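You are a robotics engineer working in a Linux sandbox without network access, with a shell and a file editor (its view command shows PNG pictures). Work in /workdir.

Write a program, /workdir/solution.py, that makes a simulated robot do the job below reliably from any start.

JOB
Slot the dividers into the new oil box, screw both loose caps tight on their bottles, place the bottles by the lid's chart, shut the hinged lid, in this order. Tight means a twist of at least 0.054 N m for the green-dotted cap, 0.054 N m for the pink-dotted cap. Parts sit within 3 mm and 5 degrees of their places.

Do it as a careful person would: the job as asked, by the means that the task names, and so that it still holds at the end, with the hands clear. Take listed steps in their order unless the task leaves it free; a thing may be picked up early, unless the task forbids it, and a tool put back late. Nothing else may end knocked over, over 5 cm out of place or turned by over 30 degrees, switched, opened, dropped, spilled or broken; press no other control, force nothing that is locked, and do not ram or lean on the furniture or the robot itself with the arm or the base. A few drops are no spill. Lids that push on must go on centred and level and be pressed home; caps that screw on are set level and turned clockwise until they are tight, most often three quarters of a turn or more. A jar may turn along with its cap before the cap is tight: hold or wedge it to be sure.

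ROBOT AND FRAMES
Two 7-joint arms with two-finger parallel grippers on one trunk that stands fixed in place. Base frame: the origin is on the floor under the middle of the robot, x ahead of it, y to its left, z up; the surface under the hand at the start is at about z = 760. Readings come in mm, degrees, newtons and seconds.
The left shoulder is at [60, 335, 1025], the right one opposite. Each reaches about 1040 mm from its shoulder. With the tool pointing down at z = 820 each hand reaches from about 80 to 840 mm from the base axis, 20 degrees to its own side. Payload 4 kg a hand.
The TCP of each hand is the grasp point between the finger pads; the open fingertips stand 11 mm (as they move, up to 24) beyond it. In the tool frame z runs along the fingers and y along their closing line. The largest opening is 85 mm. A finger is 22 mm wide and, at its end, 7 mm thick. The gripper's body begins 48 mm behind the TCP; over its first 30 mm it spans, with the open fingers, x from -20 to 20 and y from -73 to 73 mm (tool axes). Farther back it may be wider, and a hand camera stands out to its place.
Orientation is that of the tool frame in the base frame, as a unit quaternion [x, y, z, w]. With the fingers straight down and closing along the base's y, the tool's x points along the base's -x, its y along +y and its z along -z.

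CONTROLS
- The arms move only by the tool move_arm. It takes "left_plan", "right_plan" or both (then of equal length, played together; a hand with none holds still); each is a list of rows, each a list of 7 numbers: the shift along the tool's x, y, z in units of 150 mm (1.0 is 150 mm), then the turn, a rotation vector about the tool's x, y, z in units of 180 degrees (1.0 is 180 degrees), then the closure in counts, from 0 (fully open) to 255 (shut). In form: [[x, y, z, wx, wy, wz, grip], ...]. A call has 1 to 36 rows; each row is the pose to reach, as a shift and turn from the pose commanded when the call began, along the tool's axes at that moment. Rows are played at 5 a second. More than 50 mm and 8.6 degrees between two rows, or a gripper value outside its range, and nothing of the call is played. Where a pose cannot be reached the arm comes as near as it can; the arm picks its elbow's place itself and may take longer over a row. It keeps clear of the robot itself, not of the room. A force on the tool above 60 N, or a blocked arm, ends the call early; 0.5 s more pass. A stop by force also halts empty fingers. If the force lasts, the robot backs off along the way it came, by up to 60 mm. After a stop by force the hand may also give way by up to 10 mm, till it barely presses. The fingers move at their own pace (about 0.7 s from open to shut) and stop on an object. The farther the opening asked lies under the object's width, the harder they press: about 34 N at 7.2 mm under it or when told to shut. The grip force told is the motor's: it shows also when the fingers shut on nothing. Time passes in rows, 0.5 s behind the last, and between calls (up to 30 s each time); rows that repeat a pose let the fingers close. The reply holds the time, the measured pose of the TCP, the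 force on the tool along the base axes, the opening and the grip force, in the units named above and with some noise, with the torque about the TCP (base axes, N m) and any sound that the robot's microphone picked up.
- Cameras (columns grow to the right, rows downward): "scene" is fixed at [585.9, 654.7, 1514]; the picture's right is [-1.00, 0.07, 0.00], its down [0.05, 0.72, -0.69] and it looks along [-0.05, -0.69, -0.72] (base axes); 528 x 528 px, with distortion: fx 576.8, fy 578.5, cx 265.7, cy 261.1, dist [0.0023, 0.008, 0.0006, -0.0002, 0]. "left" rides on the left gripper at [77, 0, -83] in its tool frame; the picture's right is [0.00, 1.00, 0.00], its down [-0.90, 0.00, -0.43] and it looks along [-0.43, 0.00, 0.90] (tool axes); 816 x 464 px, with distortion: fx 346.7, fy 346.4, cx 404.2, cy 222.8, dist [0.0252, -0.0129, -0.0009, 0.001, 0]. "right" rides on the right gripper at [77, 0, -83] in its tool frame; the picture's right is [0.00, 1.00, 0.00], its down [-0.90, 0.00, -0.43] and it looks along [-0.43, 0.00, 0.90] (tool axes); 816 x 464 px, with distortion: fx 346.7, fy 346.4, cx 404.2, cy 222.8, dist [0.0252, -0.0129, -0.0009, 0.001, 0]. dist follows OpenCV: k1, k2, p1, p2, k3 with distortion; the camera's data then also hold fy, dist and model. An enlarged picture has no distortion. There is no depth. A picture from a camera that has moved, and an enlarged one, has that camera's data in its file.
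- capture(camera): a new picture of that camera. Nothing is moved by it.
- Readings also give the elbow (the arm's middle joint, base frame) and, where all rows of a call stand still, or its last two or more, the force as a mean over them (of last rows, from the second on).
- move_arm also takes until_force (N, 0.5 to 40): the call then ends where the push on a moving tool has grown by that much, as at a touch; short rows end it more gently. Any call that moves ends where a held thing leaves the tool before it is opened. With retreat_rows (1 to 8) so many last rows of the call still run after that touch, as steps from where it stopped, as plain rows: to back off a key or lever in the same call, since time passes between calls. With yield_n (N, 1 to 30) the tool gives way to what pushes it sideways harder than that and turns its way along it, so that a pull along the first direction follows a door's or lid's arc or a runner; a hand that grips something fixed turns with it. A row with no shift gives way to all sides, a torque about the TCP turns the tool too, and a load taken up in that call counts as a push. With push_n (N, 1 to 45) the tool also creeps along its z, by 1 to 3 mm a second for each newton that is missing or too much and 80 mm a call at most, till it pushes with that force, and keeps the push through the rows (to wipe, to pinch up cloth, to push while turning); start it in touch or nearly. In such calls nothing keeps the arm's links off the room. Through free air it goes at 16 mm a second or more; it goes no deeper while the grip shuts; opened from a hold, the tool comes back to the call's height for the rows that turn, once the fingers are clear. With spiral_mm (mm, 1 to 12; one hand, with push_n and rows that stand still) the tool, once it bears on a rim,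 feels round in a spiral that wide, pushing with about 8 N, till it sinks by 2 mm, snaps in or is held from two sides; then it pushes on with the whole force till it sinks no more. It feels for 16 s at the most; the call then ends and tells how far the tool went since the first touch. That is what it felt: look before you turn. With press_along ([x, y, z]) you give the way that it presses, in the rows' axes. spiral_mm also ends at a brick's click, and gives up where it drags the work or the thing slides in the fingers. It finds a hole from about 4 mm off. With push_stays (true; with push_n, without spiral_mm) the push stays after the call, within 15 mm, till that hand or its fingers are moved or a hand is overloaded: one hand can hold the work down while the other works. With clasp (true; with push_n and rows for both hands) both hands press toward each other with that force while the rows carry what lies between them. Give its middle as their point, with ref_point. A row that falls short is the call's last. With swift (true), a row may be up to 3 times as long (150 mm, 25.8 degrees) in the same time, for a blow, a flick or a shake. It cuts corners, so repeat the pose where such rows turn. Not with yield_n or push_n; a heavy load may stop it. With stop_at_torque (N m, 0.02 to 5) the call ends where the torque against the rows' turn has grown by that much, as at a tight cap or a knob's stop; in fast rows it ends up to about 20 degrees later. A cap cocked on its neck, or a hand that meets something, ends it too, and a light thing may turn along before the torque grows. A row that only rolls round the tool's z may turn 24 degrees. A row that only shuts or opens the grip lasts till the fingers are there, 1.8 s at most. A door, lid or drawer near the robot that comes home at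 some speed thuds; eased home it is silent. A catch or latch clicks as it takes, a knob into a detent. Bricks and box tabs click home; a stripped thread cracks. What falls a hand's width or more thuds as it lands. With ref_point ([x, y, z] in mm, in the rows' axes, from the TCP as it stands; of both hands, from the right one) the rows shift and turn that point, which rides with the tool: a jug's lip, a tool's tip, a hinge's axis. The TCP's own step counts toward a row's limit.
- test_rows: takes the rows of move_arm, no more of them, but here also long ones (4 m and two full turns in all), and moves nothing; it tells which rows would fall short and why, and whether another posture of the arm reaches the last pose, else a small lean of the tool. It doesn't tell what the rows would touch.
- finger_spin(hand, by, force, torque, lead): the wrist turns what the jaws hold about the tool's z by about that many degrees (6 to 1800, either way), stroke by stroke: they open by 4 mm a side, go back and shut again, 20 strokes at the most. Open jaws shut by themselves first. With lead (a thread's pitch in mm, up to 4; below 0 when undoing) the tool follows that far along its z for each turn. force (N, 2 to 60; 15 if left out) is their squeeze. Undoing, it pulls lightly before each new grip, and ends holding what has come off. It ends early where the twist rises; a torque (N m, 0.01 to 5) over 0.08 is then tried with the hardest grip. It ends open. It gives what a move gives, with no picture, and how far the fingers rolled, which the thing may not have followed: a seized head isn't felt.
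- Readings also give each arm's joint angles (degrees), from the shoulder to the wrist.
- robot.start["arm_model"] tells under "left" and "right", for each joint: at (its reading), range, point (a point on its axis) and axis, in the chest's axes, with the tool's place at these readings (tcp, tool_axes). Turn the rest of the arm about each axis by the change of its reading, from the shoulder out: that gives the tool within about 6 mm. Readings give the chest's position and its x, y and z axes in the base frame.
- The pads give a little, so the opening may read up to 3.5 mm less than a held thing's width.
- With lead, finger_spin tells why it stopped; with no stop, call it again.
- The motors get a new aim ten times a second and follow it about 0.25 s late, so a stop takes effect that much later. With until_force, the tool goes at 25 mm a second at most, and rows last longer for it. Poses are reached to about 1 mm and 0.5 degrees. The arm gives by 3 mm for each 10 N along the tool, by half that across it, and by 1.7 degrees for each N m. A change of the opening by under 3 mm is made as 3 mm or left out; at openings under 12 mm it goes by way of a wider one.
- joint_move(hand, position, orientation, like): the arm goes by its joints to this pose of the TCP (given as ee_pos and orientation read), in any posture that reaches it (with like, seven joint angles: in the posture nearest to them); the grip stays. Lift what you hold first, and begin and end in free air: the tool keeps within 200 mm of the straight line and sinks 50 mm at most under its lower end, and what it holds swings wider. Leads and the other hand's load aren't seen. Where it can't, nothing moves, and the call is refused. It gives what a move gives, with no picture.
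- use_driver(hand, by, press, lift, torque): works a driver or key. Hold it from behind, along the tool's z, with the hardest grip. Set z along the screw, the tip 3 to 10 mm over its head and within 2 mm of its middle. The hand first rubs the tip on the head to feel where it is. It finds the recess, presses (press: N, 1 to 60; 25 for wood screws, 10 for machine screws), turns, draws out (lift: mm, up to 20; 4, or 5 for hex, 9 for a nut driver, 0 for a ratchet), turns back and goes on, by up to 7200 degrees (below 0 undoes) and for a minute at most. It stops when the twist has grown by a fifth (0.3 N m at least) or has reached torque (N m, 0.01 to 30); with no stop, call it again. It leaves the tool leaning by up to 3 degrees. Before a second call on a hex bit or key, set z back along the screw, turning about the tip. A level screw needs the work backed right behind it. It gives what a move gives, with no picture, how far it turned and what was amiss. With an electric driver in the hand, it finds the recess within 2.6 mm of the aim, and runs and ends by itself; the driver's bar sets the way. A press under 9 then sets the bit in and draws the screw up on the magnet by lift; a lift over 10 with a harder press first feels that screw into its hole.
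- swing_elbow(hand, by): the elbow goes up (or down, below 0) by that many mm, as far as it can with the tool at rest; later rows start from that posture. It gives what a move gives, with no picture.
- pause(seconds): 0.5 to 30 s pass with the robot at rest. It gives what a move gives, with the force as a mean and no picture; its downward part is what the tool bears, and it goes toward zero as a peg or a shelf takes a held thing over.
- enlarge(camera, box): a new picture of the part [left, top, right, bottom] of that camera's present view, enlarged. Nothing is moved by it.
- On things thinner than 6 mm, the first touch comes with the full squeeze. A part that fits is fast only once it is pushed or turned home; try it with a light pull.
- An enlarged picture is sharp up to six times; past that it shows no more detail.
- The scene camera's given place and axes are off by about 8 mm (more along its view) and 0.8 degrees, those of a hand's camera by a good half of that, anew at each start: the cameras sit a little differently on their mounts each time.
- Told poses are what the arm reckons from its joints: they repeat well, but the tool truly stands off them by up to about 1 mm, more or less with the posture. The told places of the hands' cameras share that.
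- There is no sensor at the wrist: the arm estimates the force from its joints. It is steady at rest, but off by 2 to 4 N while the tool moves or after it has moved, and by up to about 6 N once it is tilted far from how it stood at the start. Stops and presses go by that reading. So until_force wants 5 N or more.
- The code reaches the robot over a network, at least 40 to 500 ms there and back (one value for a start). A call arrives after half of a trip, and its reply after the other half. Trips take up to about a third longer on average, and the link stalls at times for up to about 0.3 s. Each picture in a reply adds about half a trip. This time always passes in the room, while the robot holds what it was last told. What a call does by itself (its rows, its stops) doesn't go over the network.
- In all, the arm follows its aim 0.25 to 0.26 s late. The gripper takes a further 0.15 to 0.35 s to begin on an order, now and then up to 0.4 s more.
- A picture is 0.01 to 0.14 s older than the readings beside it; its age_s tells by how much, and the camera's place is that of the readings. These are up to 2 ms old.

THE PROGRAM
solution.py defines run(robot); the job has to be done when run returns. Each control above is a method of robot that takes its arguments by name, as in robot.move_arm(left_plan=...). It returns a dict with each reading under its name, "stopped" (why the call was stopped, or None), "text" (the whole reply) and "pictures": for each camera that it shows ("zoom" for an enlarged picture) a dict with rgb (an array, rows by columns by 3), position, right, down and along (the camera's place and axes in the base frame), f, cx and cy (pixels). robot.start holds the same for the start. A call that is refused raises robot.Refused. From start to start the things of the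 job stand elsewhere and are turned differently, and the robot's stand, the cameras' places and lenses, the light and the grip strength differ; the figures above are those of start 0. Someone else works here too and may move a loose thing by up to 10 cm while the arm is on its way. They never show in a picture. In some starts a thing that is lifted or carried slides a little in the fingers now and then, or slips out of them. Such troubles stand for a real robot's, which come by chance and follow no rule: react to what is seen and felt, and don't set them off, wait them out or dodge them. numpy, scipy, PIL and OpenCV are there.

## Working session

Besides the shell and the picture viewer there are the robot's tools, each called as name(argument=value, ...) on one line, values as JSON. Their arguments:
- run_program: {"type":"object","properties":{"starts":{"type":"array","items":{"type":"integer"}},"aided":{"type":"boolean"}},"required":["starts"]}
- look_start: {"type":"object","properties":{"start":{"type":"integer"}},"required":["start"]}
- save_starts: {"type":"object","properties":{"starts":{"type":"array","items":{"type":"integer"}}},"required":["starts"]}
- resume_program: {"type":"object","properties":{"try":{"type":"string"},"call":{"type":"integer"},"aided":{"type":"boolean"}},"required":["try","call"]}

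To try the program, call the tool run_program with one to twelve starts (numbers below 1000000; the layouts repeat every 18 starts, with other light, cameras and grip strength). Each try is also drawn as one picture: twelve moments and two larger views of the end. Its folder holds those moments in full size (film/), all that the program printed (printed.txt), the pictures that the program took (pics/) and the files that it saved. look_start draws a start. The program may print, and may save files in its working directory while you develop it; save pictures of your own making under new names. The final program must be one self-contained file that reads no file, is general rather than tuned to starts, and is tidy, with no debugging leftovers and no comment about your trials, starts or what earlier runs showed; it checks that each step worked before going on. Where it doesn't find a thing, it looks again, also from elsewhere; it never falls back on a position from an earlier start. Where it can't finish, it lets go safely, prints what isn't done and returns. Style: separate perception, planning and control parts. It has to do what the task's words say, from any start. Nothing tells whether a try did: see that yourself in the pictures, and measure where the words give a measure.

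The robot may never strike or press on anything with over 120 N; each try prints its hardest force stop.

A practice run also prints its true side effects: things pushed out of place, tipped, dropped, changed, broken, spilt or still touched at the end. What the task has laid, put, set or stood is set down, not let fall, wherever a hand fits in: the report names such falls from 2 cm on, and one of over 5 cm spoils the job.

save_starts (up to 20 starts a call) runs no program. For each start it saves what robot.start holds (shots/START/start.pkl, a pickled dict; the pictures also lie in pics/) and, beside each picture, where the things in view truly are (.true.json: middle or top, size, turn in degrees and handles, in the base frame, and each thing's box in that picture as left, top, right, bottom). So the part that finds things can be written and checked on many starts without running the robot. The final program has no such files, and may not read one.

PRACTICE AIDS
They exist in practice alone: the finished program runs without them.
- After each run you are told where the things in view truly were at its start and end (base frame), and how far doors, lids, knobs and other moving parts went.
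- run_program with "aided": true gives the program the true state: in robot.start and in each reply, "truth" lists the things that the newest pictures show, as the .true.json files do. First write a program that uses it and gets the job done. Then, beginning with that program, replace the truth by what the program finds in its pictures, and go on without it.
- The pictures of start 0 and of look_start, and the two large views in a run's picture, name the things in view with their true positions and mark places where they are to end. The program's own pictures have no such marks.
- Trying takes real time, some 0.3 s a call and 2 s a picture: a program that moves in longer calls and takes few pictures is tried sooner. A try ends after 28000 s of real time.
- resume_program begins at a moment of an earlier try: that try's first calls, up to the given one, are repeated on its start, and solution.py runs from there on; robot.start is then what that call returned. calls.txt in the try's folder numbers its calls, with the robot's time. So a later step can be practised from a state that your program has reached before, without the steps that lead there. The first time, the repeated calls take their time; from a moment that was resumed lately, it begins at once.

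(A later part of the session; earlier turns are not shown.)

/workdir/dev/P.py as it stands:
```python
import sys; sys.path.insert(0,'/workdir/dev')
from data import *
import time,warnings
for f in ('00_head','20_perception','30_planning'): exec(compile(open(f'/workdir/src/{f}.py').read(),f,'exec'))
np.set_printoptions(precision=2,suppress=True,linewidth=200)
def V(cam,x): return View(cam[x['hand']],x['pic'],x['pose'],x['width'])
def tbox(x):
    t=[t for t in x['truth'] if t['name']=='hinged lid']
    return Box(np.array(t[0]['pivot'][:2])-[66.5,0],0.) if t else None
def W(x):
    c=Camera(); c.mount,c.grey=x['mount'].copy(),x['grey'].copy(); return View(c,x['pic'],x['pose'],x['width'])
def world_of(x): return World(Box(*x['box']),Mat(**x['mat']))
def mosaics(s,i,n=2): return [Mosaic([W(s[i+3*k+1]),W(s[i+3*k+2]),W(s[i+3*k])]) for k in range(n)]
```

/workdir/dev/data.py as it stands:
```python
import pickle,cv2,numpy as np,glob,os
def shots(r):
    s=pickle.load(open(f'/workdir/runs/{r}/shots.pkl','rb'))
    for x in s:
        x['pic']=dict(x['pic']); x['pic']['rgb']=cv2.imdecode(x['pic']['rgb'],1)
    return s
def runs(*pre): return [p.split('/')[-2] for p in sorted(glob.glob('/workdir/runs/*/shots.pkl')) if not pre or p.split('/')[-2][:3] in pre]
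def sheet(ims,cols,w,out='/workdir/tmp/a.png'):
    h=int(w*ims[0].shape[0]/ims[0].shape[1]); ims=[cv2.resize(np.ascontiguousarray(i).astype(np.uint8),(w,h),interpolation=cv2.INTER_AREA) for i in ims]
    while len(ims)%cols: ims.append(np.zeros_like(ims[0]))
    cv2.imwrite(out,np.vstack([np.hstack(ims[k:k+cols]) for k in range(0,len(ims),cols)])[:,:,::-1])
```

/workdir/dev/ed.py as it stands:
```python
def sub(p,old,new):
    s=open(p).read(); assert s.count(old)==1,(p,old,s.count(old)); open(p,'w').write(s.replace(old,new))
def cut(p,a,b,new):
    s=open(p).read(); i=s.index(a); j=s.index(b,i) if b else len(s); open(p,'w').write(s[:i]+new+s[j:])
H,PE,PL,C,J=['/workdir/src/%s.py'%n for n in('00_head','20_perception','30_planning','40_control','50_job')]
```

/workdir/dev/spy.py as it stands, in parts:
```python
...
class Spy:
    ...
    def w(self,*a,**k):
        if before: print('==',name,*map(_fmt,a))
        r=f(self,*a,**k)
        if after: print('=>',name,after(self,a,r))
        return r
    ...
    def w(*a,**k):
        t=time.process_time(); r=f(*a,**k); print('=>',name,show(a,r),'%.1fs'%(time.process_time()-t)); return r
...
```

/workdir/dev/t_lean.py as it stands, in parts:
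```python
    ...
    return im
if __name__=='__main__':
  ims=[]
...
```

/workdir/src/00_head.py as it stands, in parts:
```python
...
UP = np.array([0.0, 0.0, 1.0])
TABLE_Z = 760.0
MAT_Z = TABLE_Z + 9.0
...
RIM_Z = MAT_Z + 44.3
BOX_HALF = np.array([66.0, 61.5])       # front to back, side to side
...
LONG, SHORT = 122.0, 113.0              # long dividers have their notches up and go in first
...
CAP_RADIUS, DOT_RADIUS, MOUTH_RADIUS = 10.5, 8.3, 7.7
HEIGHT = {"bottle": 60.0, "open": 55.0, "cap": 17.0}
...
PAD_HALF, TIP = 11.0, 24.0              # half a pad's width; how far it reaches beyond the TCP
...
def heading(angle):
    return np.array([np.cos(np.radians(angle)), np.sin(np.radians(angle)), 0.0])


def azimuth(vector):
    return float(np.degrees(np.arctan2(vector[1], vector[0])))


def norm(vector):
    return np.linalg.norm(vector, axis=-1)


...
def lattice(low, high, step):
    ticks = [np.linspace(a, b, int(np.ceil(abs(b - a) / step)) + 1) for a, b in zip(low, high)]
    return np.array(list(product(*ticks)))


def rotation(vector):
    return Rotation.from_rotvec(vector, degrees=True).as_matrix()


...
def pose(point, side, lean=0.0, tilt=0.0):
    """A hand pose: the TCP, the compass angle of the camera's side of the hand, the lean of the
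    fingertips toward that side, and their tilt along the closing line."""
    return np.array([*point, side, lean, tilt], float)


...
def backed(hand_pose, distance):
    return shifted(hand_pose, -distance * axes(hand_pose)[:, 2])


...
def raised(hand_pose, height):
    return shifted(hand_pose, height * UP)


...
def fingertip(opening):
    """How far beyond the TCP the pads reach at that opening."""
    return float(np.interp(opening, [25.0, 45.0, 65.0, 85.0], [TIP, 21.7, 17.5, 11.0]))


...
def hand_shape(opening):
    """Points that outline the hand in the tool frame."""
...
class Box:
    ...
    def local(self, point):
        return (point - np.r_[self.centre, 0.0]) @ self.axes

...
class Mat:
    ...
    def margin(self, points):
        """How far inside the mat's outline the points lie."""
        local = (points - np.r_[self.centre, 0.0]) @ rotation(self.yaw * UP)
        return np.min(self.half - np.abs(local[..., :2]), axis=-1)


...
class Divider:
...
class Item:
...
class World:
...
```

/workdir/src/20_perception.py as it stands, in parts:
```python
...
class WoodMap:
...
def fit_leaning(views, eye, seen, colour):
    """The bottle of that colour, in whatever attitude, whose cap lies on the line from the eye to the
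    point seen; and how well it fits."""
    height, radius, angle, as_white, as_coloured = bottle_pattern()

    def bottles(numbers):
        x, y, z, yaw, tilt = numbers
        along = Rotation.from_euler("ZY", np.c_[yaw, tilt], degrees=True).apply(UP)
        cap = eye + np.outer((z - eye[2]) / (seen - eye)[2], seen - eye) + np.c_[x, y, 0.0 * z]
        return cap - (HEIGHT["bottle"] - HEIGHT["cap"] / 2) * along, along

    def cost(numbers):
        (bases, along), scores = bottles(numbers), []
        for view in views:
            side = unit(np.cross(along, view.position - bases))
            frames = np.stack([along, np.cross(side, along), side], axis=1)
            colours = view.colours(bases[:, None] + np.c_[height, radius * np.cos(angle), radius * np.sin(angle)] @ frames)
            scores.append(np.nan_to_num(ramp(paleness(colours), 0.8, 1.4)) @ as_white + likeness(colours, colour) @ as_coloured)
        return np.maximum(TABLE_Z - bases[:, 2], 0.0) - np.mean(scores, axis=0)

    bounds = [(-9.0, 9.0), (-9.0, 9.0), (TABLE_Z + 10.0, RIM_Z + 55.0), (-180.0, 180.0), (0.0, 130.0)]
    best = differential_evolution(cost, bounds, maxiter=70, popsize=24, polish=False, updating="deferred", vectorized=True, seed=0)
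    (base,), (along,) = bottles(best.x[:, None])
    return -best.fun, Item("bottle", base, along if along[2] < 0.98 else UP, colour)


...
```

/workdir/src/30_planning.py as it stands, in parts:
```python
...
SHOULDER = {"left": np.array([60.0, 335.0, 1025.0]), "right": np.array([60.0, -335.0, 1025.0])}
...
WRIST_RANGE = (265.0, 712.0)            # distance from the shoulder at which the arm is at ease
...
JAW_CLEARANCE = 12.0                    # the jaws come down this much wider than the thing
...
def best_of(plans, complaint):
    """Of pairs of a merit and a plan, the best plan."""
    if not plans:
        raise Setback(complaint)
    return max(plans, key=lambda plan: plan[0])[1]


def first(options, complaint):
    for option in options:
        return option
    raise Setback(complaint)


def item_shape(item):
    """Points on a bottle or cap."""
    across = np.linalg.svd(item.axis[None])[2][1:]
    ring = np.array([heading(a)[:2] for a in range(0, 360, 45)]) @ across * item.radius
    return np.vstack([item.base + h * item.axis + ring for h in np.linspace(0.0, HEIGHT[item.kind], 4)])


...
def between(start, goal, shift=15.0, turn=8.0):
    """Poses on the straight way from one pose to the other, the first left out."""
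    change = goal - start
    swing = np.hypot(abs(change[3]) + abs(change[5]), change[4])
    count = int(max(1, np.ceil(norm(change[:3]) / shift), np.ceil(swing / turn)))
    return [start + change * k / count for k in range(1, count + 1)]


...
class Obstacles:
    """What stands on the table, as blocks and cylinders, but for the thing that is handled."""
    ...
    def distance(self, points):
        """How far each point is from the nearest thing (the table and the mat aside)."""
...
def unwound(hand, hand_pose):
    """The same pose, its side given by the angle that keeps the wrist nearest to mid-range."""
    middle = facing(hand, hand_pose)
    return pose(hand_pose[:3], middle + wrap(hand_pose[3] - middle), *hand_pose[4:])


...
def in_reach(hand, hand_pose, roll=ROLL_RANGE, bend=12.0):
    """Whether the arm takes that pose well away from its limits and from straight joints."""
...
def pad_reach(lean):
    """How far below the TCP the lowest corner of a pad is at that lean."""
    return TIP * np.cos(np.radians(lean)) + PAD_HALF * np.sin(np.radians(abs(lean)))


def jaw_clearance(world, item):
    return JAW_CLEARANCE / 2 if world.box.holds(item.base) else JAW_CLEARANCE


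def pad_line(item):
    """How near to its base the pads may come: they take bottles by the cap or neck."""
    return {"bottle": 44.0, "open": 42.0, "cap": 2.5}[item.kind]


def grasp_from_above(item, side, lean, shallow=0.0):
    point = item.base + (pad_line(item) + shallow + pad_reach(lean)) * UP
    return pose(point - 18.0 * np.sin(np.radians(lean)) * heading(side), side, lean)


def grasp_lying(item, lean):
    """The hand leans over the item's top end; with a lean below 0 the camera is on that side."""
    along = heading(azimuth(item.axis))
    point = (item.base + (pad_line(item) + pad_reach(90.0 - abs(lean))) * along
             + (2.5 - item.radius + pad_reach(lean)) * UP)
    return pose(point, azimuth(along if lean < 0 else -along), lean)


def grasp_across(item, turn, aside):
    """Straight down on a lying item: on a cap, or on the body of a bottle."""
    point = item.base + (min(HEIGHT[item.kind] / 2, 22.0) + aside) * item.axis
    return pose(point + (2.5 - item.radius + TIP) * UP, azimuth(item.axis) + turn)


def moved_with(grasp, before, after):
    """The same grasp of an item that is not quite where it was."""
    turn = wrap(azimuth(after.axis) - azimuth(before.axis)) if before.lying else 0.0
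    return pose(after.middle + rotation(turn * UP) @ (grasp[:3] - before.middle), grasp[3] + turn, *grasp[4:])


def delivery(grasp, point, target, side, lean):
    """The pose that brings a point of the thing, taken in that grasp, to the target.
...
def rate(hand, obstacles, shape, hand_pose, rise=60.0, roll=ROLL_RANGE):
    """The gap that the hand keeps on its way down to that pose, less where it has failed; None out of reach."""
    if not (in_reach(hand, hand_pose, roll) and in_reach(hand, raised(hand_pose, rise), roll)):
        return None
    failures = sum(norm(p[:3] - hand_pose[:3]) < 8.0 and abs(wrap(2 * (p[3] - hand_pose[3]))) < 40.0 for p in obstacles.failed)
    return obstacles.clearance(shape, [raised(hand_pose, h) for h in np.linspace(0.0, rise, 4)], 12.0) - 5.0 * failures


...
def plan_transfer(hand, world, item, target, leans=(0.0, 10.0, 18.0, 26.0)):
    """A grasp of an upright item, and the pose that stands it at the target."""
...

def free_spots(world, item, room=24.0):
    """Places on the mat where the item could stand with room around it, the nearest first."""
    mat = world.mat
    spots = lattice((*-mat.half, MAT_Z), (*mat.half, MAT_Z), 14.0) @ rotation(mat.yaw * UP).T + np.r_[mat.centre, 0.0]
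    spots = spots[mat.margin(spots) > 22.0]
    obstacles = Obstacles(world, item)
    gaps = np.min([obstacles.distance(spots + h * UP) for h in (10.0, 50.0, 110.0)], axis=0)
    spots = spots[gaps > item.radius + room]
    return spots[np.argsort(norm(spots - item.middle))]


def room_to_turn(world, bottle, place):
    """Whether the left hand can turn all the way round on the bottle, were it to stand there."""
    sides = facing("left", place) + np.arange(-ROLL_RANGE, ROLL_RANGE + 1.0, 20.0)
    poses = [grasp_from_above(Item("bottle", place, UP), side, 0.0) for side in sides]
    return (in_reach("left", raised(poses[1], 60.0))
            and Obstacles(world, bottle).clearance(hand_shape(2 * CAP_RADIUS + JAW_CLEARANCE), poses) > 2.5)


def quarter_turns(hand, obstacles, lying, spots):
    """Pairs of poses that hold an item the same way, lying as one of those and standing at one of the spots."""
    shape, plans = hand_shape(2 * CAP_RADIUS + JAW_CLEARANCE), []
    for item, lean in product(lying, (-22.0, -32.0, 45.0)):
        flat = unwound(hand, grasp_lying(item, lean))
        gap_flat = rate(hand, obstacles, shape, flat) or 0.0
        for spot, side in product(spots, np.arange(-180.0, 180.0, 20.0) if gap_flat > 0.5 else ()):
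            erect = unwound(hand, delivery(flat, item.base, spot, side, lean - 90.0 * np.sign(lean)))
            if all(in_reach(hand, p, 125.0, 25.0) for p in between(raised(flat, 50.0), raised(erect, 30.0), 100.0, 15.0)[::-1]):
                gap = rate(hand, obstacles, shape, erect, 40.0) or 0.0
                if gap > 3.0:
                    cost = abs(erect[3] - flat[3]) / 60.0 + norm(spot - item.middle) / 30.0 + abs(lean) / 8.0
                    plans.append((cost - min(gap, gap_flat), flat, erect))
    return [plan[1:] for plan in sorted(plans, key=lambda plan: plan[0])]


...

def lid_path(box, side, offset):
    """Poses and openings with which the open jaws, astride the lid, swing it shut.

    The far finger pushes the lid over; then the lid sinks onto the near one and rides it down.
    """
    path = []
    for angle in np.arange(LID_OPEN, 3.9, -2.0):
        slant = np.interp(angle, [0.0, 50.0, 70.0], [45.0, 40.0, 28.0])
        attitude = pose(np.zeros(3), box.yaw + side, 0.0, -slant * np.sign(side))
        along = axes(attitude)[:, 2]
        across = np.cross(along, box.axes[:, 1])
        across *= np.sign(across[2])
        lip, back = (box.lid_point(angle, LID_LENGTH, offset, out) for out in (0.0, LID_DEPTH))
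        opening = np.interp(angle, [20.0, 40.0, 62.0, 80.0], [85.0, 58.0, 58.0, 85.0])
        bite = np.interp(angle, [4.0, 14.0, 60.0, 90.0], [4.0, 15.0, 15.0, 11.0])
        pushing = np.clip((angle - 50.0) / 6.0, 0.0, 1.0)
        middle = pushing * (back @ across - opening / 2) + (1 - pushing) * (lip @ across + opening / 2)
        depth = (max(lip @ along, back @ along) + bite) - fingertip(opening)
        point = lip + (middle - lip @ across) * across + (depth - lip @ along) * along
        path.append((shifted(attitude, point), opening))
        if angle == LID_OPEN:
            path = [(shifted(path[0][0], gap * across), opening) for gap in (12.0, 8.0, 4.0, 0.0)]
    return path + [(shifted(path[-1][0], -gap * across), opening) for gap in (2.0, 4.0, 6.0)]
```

```bash
cd /workdir/dev && cat > e1.py <<'E'
from ed import *
sub(PE,'''        cap = eye + np.outer((z - eye[2]) / (seen - eye)[2], seen - eye) + np.c_[x, y, 0.0 * z]
        return cap - (HEIGHT["bottle"] - HEIGHT["cap"] / 2) * along, along

    def cost(numbers):
        (bases, along), scores = bottles(numbers), []
''','''        return eye + np.outer((z - eye[2]) / (seen - eye)[2], seen - eye) + np.c_[x, y, 0.0 * z], along

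    def cost(numbers):
        tops, along = bottles(numbers)
        bases, scores = tops - HEIGHT["bottle"] * along, []
''')
sub(PE,'''    (base,), (along,) = bottles(best.x[:, None])
    return -best.fun, Item("bottle", base, along if along[2] < 0.98 else UP, colour)
''','''    (top,), (along,) = bottles(best.x[:, None])
    along = along if along[2] < 0.98 else UP
    return -best.fun, Item("bottle", top - HEIGHT["bottle"] * along, along, colour)
''')
sub(PE,'bounds = [(-9.0, 9.0), (-9.0, 9.0), (TABLE_Z + 10.0, RIM_Z + 55.0), (-180.0, 180.0), (0.0, 130.0)]','bounds = [(-14.0, 14.0), (-14.0, 14.0), (TABLE_Z + 8.0, RIM_Z + 64.0), (-180.0, 180.0), (0.0, 130.0)]')
sub(PE,'whose cap lies on the line from the eye to the\n    point seen;','whose cap lies near the line from the eye to\n    the point seen;')
sub(PL,'''    return JAW_CLEARANCE / 2 if world.box.holds(item.base) else JAW_CLEARANCE''','''    return JAW_CLEARANCE / 2 if item.upright and world.box.holds(item.base) else JAW_CLEARANCE''')
cut(PL,'def grasp_from_above','def moved_with','''def grasp_from_above(item, side, lean, shallow=0.0):
    point = item.middle + (pad_line(item) - HEIGHT[item.kind] / 2 + shallow + pad_reach(lean)) * UP
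    return pose(point - 18.0 * np.sin(np.radians(lean)) * heading(side), side, lean)


def grasp_astride(item, way, slant, line, spare):
    """The jaws astride an item that lies or leans, the camera toward its top (way 1) or its base (-1).

    The hand is at that slant to the item. The pads stay that far from its base and from its underside.
    """
    yaw = azimuth(item.axis)
    across = np.cross(item.axis, heading(yaw + 90.0))
    point = item.base + (line + pad_reach(slant)) * item.axis + (spare - item.radius + pad_reach(90.0 - slant)) * across
    return pose(point, yaw + 90.0 * (1.0 - way), way * (slant - item.tilt))


def grasp_by_ends(item, turn, lean, aside):
    """The jaws on the two ends of a lying item."""
    attitude = pose(item.middle + aside * heading(azimuth(item.axis) + 90.0), azimuth(item.axis) + turn, lean)
    beyond = (item.radius - 2.0 - PAD_HALF * np.sin(np.radians(abs(lean)))) / np.cos(np.radians(lean))
    return backed(attitude, fingertip(HEIGHT[item.kind]) - beyond)


''')
cut(PL,'def free_spots','def room_to_turn','''def free_spots(world, item, room=24.0):
    """Places on the mat, in reach of the left hand, where the item could stand with room around it; the nearest first."""
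    mat = world.mat
    spots = lattice((*-mat.half, MAT_Z), (*mat.half, MAT_Z), 14.0) @ rotation(mat.yaw * UP).T + np.r_[mat.centre, 0.0]
    spots = spots[(mat.margin(spots) > 22.0) & (norm((spots - SHOULDER["left"])[:, :2]) < WRIST_RANGE[1] - 35.0)
                  & (world.box.local(spots)[:, 1] > -BOX_HALF[1] - 40.0)]
    obstacles = Obstacles(world, item)
    gaps = np.min([obstacles.distance(spots + h * UP) for h in (10.0, 50.0, 110.0)], axis=0)
    spots = spots[gaps > item.radius + room]
    return spots[np.argsort(norm(spots - item.middle))]


''')
cut(PL,'def quarter_turns','def lid_path','''def has_room(hand, obstacles, width, hand_pose, gap=0.5):
    """Whether the hand, opened for a thing of that width, can come down to the pose."""
    return (rate(hand, obstacles, hand_shape(width + JAW_CLEARANCE), unwound(hand, hand_pose), 45.0) or 0.0) > gap


def turns_to_upright(hand, obstacles, item, spots):
    """Pairs of poses that hold an item by its cap: as it lies or leans, and standing at one of the spots."""
    holds = sorted(product((1.0, -1.0), (68.0, 58.0, 45.0, 30.0, 10.0)), key=lambda hold: abs(hold[1] - item.tilt))
    for spare, (way, slant) in product((2.5, item.radius - 5.0), holds):
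        flat = unwound(hand, grasp_astride(item, way, slant, pad_line(item), spare))
        if abs(flat[4]) > 46.0 or way * slant < -46.0 or not has_room(hand, obstacles, 2 * CAP_RADIUS, flat):
            continue
        for spot, turn in product(spots, sorted(range(-160, 181, 20), key=abs)):
            erect = unwound(hand, delivery(flat, item.base, spot, flat[3] + turn, way * slant))
            if (all(in_reach(hand, p, 125.0, 25.0) for p in between(raised(flat, 50.0), raised(erect, 30.0), 100.0, 15.0)[::-1])
                    and has_room(hand, obstacles, 2 * CAP_RADIUS, erect, 3.0)):
                yield flat, erect


def laid_at(item, spot, yaw):
    return replace(item, base=spot + item.radius * UP - HEIGHT[item.kind] / 2 * heading(yaw), axis=heading(yaw))


def plans_to_right(hand, world, item):
    """Pairs of a grasp and a pose that stand a fallen item up, or lay an overturned cap on its side."""
    obstacles, spots = Obstacles(world, item), free_spots(world, item)
    if item.overturned:
        for spot, yaw in product(spots[:60:12], np.arange(0.0, 360.0, 45.0)):
            for flat, erect in turns_to_upright(hand, obstacles, laid_at(item, spot, yaw), [item.top]):
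                yield erect, flat
    else:
        yield from turns_to_upright(hand, obstacles, item, spots[:80:5])


def grasps_of_fallen(item):
    """Grasps from above on the body of an item that lies or leans. With each come the item's width
    there and the lean at which the hand then holds it level."""
    line = min(HEIGHT[item.kind] / 2, 22.0) - PAD_HALF
    for spare, aside, upright, way in product((2.5, item.radius - 5.0), (0.0, -5.0, 5.0, -10.0), (1.0, 0.5), (1.0, -1.0)):
        slant = 90.0 + upright * (item.tilt - 90.0)
        if abs(slant - 90.0) < 35.0 and abs(aside) < HEIGHT[item.kind] / 2 and (upright == 1.0 or item.leaning):
            yield grasp_astride(item, way, slant, line + aside, spare), 2 * item.radius, way * (slant - 90.0)
    for aside, lean, turn in product((0.0, 4.0, -4.0), (0.0, 20.0, -20.0), (90.0, -90.0) if item.lying else ()):
        yield grasp_by_ends(item, turn, lean, aside), HEIGHT[item.kind], lean


def plan_to_move_fallen(hand, world, item):
    """A grasp of a fallen item, its width, and the pose that lays the item where it is easily stood up; or None."""
    obstacles = Obstacles(world, item)
    grasps = [grasp for grasp in grasps_of_fallen(item) if has_room(hand, obstacles, grasp[1], grasp[0])][:2]
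    for spot, yaw, (grasp, width, lean) in product(free_spots(world, item, 30.0)[::5], (90.0, -90.0, 45.0, -45.0, 0.0), grasps):
        laid = laid_at(item, spot, yaw)
        down = unwound(hand, delivery(grasp, item.middle, laid.middle, grasp[3] + yaw - azimuth(item.axis), lean))
        later = replace(world, items=[laid if other is item else other for other in world.items])
        if (has_room(hand, obstacles, width, down, 5.0) and obstacles.distance(item_shape(laid)).min() > 15.0
                and next(plans_to_right("left", later, laid), None)):
            return unwound(hand, grasp), width, down
    return None


def plan_to_make_room(world, item):
    """The standing thing that is most in the way of a fallen item, and a place for it farther off."""
    shape = item_shape(item)
    near = [(-norm((shape - other.middle)[:, :2]).min(), other) for other in world.items if other is not item and not other.lying and not other.leaning]
    other = best_of([pair for pair in near if pair[0] > -60.0], "no way to stand the fallen thing up")
    return other, first((spot for spot in free_spots(world, other) if norm(spot - item.middle) > 110.0), "no free place on the mat")


''')
E
python e1.py; cat > t_plan.py <<'E'
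from P import *
import json,collections
def layout(k):
    T=[]
    for f in glob.glob(f'/workdir/shots/{k}/pics/*.true.json'):
        d=json.load(open(f)); T+=d if isinstance(d,list) else d.get('things',[])
    T={t['name']+(str(round(t['centre'][0])) if 'divider' in t['name'] else ''):t for t in T}
    b=np.array(T['hinged lid']['pivot'][:2])-[66.5,0]; w=World(Box(b,0.),Mat(b+[-16.2,0],np.array([128.2,276.]),0.),seated=4)
    w.holders=[Divider(np.r_[b+[x,-195],785.],90.,LONG).holder for x in (70,20,-30,-80)]
    for n,t in T.items():
        if 'bottle' in n or 'dotted' in n:
            kind='cap' if 'dotted' in n else 'bottle'; c=np.array(t['centre'],float)
            if t['tilt']<10: w.items.append(Item(kind,np.r_[c[:2],MAT_Z if w.mat.margin(c)>0 else TABLE_Z],UP))
            else: w.items.append(laid_at(Item(kind,c,UP),np.r_[c[:2],TABLE_Z],t['yaw']+90))
    return w
def solve(w,item):
    story=[]
    for _ in range(6):
        if next(plans_to_right('left',w,item),None): return story+['up']
        if not item.overturned:
            for h in ('left','right'):
                if plan_to_move_fallen(h,w,item): return story+['move'+h[0]]
        try:
            o,spot=plan_to_make_room(w,item); spot=spot+HEIGHT['cap']*UP*o.overturned; plan_transfer('left',w,o,spot); o.base=spot; story.append('room')
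        except Setback as e: return story+['FAIL '+str(e)[:12]]
    return story+['FAIL']
if __name__=='__main__':
  rng=np.random.default_rng(int(sys.argv[2])); C=collections.Counter(); mode=sys.argv[1]; ts=[]
  for trial in range(int(sys.argv[3])):
    k=trial%18; w=layout(k); kind='bottle' if mode=='bottle' else 'cap'
    it=[i for i in w.items if i.kind==kind]; item=it[rng.integers(len(it))]
    if kind=='cap': w.items=[i for i in w.items if i is item or i.kind!='cap' or rng.random()<.5]
    for _ in range(200):
        p=item.base+rng.random()*((w.box.point(-60,60,0) if kind=='bottle' else w.box.point(-50,150,0))-item.base)+rng.normal(0,30,3); m=w.mat.margin(p); p[2]=MAT_Z if m>0 else TABLE_Z
        new=laid_at(item,p,rng.uniform(0,360)) if mode!='inv' else replace(item,base=p+17*UP,axis=-UP)
        sh=item_shape(new); mm=w.mat.margin(sh)
        if Obstacles(w,item).distance(sh).min()>0.5 and (mm.max()<0 or w.mat.margin(np.array([new.base,new.top])).min()>0) and not any(w.box.holds(q) for q in sh): break
    item.base,item.axis=new.base,new.axis
    t0=time.time(); st=solve(w,item); ts.append(time.time()-t0); C[' '.join(st)]+=1
    if 'FAIL' in st[-1]: print(k,st,w.box.local(item.middle).round(),round(azimuth(item.axis)),'%.0fs'%ts[-1])
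  print(mode,dict(C),'t mean %.1f max %.1f'%(np.mean(ts),max(ts)))
E
ls ../shots/0/pics | head; head -c 300 ../shots/0/pics/*scene.true.json; echo; (python t_plan.py bottle 0 90 > ../tmp/o1 2>&1 &  python t_plan.py cap 0 90; wait; cat ../tmp/o1)
```

```text
000_left.json
000_left.png
000_left.true.json
000_right.json
000_right.png
000_right.true.json
000_scene.json
000_scene.png
000_scene.true.json
{"time_s": 0.0, "things": [{"name": "long divider", "centre": [660.0, -215.0, 785.0], "size": [122.0, 3.0, 32.0], "yaw": -90.0, "tilt": 0, "foot_top_z": [769.0, 801.0], "box": [194, 175, 198, 228]}, {"name": "short divider", "centre": [560.0, -215.0, 785.0], "size": [113.0, 3.0, 32.0], "yaw": -90.0,
2 ['FAIL no way to st'] [-161.  178.  770.] 152 0s
14 ['room', 'FAIL no way to st'] [-67.  74. 780.] -96 2s
cap {'up': 26, 'movel': 46, 'FAIL no way to st': 1, 'room up': 4, 'room movel': 9, 'room FAIL no way to st': 1, 'room room movel': 2, 'room mover': 1} t mean 1.0 max 4.8
bottle {'up': 24, 'room room movel': 8, 'movel': 32, 'room movel': 16, 'room room up': 1, 'room up': 6, 'mover': 2, 'room room room movel': 1} t mean 1.9 max 7.6
```

```bash
cd /workdir && ls && wc -l src/* && cat build.sh && cat src/00_head.py
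```

```text
__pycache__
build.sh
dev
fn.sh
lg.sh
pics
runs
sd.sh
shots
sm.sh
solution.py
src
start0
tmp
   300 src/00_head.py
   720 src/20_perception.py
   480 src/30_planning.py
   206 src/40_control.py
   558 src/50_job.py
  2264 total
#!/bin/bash
# ./build.sh        final program;  ./build.sh spy [exp]   with logging
cd /workdir
cat src/00_head.py src/20_perception.py src/30_planning.py src/40_control.py src/50_job.py > solution.py
for f in "$@"; do cat dev/$f.py >> solution.py; done
python -m py_compile solution.py && wc -l solution.py
"""Fill the oil box: slot the dividers, cap two bottles, place all nine by the chart, shut the lid.

The file has five parts: the shapes of the things, perception, planning, control and the job.
Lengths are in mm, angles in degrees, all in the robot's base frame unless said otherwise.
"""
from collections import Counter
from contextlib import suppress
from dataclasses import dataclass, field, replace
from itertools import product

import cv2
import numpy as np
from scipy.ndimage import gaussian_filter1d, maximum_filter
from scipy.optimize import differential_evolution, least_squares, linear_sum_assignment
from scipy.spatial.transform import Rotation


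# ======================================================================================
# Geometry and the shapes of the things
# ======================================================================================

UP = np.array([0.0, 0.0, 1.0])

TABLE_Z = 760.0
MAT_Z = TABLE_Z + 9.0
FLOOR_Z = MAT_Z + 5.0                   # the floor inside the box
RIM_Z = MAT_Z + 44.3
BOX_HALF = np.array([66.0, 61.5])       # front to back, side to side
WALL = 8.0
CELL_PITCH = np.array([39.6, 36.6])
HINGE_X = 66.5
LID_LENGTH, LID_DEPTH, LID_OPEN = 132.0, 46.0, 108.0
LID_TOP = 41.0                          # height of the shut lid over the rim, as a light press feels it
CHART_DEPTH, CHART_ROWS, CHART_PITCH, CHART_DOT = 41.0, (37.5, 68.0, 98.5), 33.0, 10.5

LONG, SHORT = 122.0, 113.0              # long dividers have their notches up and go in first
DIVIDER_HEIGHT, DIVIDER_THICKNESS = 32.0, 3.0
HOLDER_HALF = np.array([40.0, 8.0, 10.0])

BODY_RADIUS, NECK_RADIUS, DROPPER_RADIUS = 12.5, 7.0, 6.4
CAP_RADIUS, DOT_RADIUS, MOUTH_RADIUS = 10.5, 8.3, 7.7
HEIGHT = {"bottle": 60.0, "open": 55.0, "cap": 17.0}
CAP_REST = 46.0                         # height of a cap's rim on the neck before it is turned

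PAD_HALF, TIP = 11.0, 24.0              # half a pad's width; how far it reaches beyond the TCP
CAMERA_AT = np.array([77.0, 0.0, -83.0])
CAMERA_ALONG = np.array([-0.43, 0.0, 0.903])


class Setback(Exception):
    """An action went wrong in a way that a fresh look and another try may mend."""


class OutOfReach(Setback):
    """The arm fell short of a pose."""


class Unfinished(Exception):
    """A step of the job cannot be completed."""


def wrap(angle):
    return (angle + 180.0) % 360.0 - 180.0


def heading(angle):
    return np.array([np.cos(np.radians(angle)), np.sin(np.radians(angle)), 0.0])


def azimuth(vector):
    return float(np.degrees(np.arctan2(vector[1], vector[0])))


def norm(vector):
    return np.linalg.norm(vector, axis=-1)


def unit(vector):
    return vector / norm(vector)[..., None]


def lattice(low, high, step):
    ticks = [np.linspace(a, b, int(np.ceil(abs(b - a) / step)) + 1) for a, b in zip(low, high)]
    return np.array(list(product(*ticks)))


def rotation(vector):
    return Rotation.from_rotvec(vector, degrees=True).as_matrix()


def rotation_vector(matrix):
    return Rotation.from_matrix(matrix).as_rotvec(degrees=True)


def pose(point, side, lean=0.0, tilt=0.0):
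    """A hand pose: the TCP, the compass angle of the camera's side of the hand, the lean of the
    fingertips toward that side, and their tilt along the closing line."""
    return np.array([*point, side, lean, tilt], float)


def axes(hand_pose):
    """The tool's axes, as columns, in that pose."""
    side, lean, tilt = hand_pose[3:]
    return Rotation.from_euler("ZYX", [side, -lean, tilt + 180.0], degrees=True).as_matrix()


def backed(hand_pose, distance):
    return shifted(hand_pose, -distance * axes(hand_pose)[:, 2])


def shifted(hand_pose, shift):
    return hand_pose + np.r_[shift, 0.0, 0.0, 0.0]


def raised(hand_pose, height):
    return shifted(hand_pose, height * UP)


def in_tool(hand_pose, points):
    return (points - hand_pose[:3]) @ axes(hand_pose)


def from_tool(hand_pose, points):
    return hand_pose[:3] + points @ axes(hand_pose).T


def fingertip(opening):
    """How far beyond the TCP the pads reach at that opening."""
    return float(np.interp(opening, [25.0, 45.0, 65.0, 85.0], [TIP, 21.7, 17.5, 11.0]))


def finger_shape(opening):
    """Points that outline one finger and its links, in the tool frame."""
    tip, jaw, knuckle = fingertip(opening), opening / 2, 66.0 + 11.0 * opening / 85.0
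    strips = [((jaw, tip), (jaw, tip - 37.0), PAD_HALF), ((jaw + 7.0, tip), (jaw + 7.0, tip - 37.0), PAD_HALF),
              ((jaw + 13.5, tip - 6.0), (jaw + 13.5, tip - 32.0), 7.0),
              ((jaw + 13.5, tip - 32.0), (jaw + 32.0, tip - 45.0), 16.0),
              ((jaw + 32.0, tip - 45.0), (knuckle, -52.0), 23.0)]
    return np.array([[x, *(np.array(a) + u * (np.array(b) - a))] for a, b, half in strips
                     for x in np.linspace(-half, half, 5) for u in np.linspace(0.0, 1.0, 7)])


def hand_shape(opening):
    """Points that outline the hand in the tool frame."""
    finger = finger_shape(opening)
    knuckle = finger[-1, 1]
    blocks = [((-24, -knuckle, -100), (24, knuckle, -50)),              # linkage
              ((62, -26, -128), (106, 26, -85)),                        # camera
              ((-60, -26, -126), (-20, 26, -76)),                       # block across from it
              ((-48, -64, -190), (82, 64, -138)),                       # vision module
              ((-48, -48, -330), (48, 48, -100))]                       # wrist
    return np.vstack([finger, finger * [1, -1, 1]] + [lattice(*block, 24.0) for block in blocks])


@dataclass(eq=False)
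class Box:
    centre: np.ndarray                  # x, y
    yaw: float

    @property
    def axes(self):
        return rotation(self.yaw * UP)

    def place(self, points):
        return np.r_[self.centre, 0.0] + points @ self.axes.T

    def point(self, x, y, z):
        return self.place(np.array([x, y, z]))

    def local(self, point):
        return (point - np.r_[self.centre, 0.0]) @ self.axes

    def holds(self, point):
        return bool(np.all(np.abs(self.local(point)[:2]) < BOX_HALF))

    def behind(self, point):
        """Whether the point lies under the open lid."""
        x, y, _ = self.local(point)
        return bool(0.0 < x - BOX_HALF[0] + WALL < 100.0 and abs(y) < BOX_HALF[1])

    def cell(self, number):
        """The middle of a cell's floor; they are numbered row by row from the front right."""
        return self.point(*(CELL_PITCH * [number // 3 - 1, number % 3 - 1]), FLOOR_Z)

    def lid_axes(self, angle):
        """From the hinge to the lid's front edge, across, and out through its top."""
        return self.axes @ rotation([0.0, angle, 0.0]) * [-1.0, 1.0, 1.0]

    def lid_point(self, angle, along, across, out):
        return self.point(HINGE_X, 0.0, RIM_Z) + self.lid_axes(angle) @ [along, across, out]

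    def blocks(self, angle):
        """The box and its lid, each as middle, axes (the third toward its bottom) and half size."""
        return [(self.point(0.0, 0.0, (MAT_Z + RIM_Z) / 2), self.axes * [1, 1, -1], np.r_[BOX_HALF, (RIM_Z - MAT_Z) / 2]),
                (self.lid_point(angle, LID_LENGTH / 2, 0.0, LID_DEPTH / 2), self.lid_axes(angle), np.r_[BOX_HALF, LID_DEPTH / 2])]

    def slots(self):
        """The four dividers as they are to stand, in their order; each points to the front or right."""
        x, y = CELL_PITCH / 2
        z = FLOOR_Z + DIVIDER_HEIGHT / 2
        return ([Divider(self.point(0.0, s * y, z), self.yaw + 180.0, LONG) for s in (1, -1)]
                + [Divider(self.point(s * x, 0.0, z), self.yaw - 90.0, SHORT) for s in (1, -1)])


@dataclass(eq=False)
class Mat:
    centre: np.ndarray
    half: np.ndarray
    yaw: float

    def margin(self, points):
        """How far inside the mat's outline the points lie."""
        local = (points - np.r_[self.centre, 0.0]) @ rotation(self.yaw * UP)
        return np.min(self.half - np.abs(local[..., :2]), axis=-1)


@dataclass(eq=False)
class Divider:
    middle: np.ndarray
    yaw: float
    length: float
    roll: float = 0.0                   # about its length; a quarter turn when it lies flat
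    pitch: float = 0.0

    @property
    def axes(self):
        """Along it, through it, and toward the edge that belongs on top."""
        return Rotation.from_euler("ZYX", [self.yaw, self.pitch, self.roll], degrees=True).as_matrix()

    @property
    def half(self):
        return np.array([self.length, DIVIDER_THICKNESS, DIVIDER_HEIGHT]) / 2

    @property
    def top(self):
        return self.middle + self.half[2] * self.axes[:, 2]

    @property
    def block(self):
        return self.middle, self.axes, self.half

    @property
    def holder(self):
        """The block of the holder that it stands in."""
        return np.r_[self.middle[:2], MAT_Z], self.axes, HOLDER_HALF


@dataclass(eq=False)
class Item:
    kind: str                           # a key of HEIGHT: capped bottle, open bottle or loose cap
    base: np.ndarray
    axis: np.ndarray                    # from its base to its top
    colour: np.ndarray = None
    number: int = None                  # of its dot on the chart, and so of its cell

    @property
    def top(self):
        return self.base + HEIGHT[self.kind] * self.axis

    @property
    def middle(self):
        return (self.base + self.top) / 2

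    @property
    def radius(self):
        return CAP_RADIUS if self.kind == "cap" else BODY_RADIUS

    @property
    def tilt(self):
        return float(np.degrees(np.arccos(self.axis[2])))

    @property
    def upright(self):
        return self.tilt < 1.0

    @property
    def overturned(self):
        return self.tilt > 179.0

    @property
    def lying(self):
        return self.axis[2] == 0.0

    @property
    def leaning(self):
        return not (self.upright or self.overturned or self.lying)


@dataclass(eq=False)
class World:
    box: Box = None
    mat: Mat = None
    lid: float = LID_OPEN
    seated: int = 0                     # how many of the box's slots are filled
    dividers: list = field(default_factory=list)
    holders: list = field(default_factory=list)
    items: list = field(default_factory=list)
    failed: list = field(default_factory=list)      # grasps that were tried in vain
    doubted: list = field(default_factory=list)     # places where a close look found no standing bottle
```

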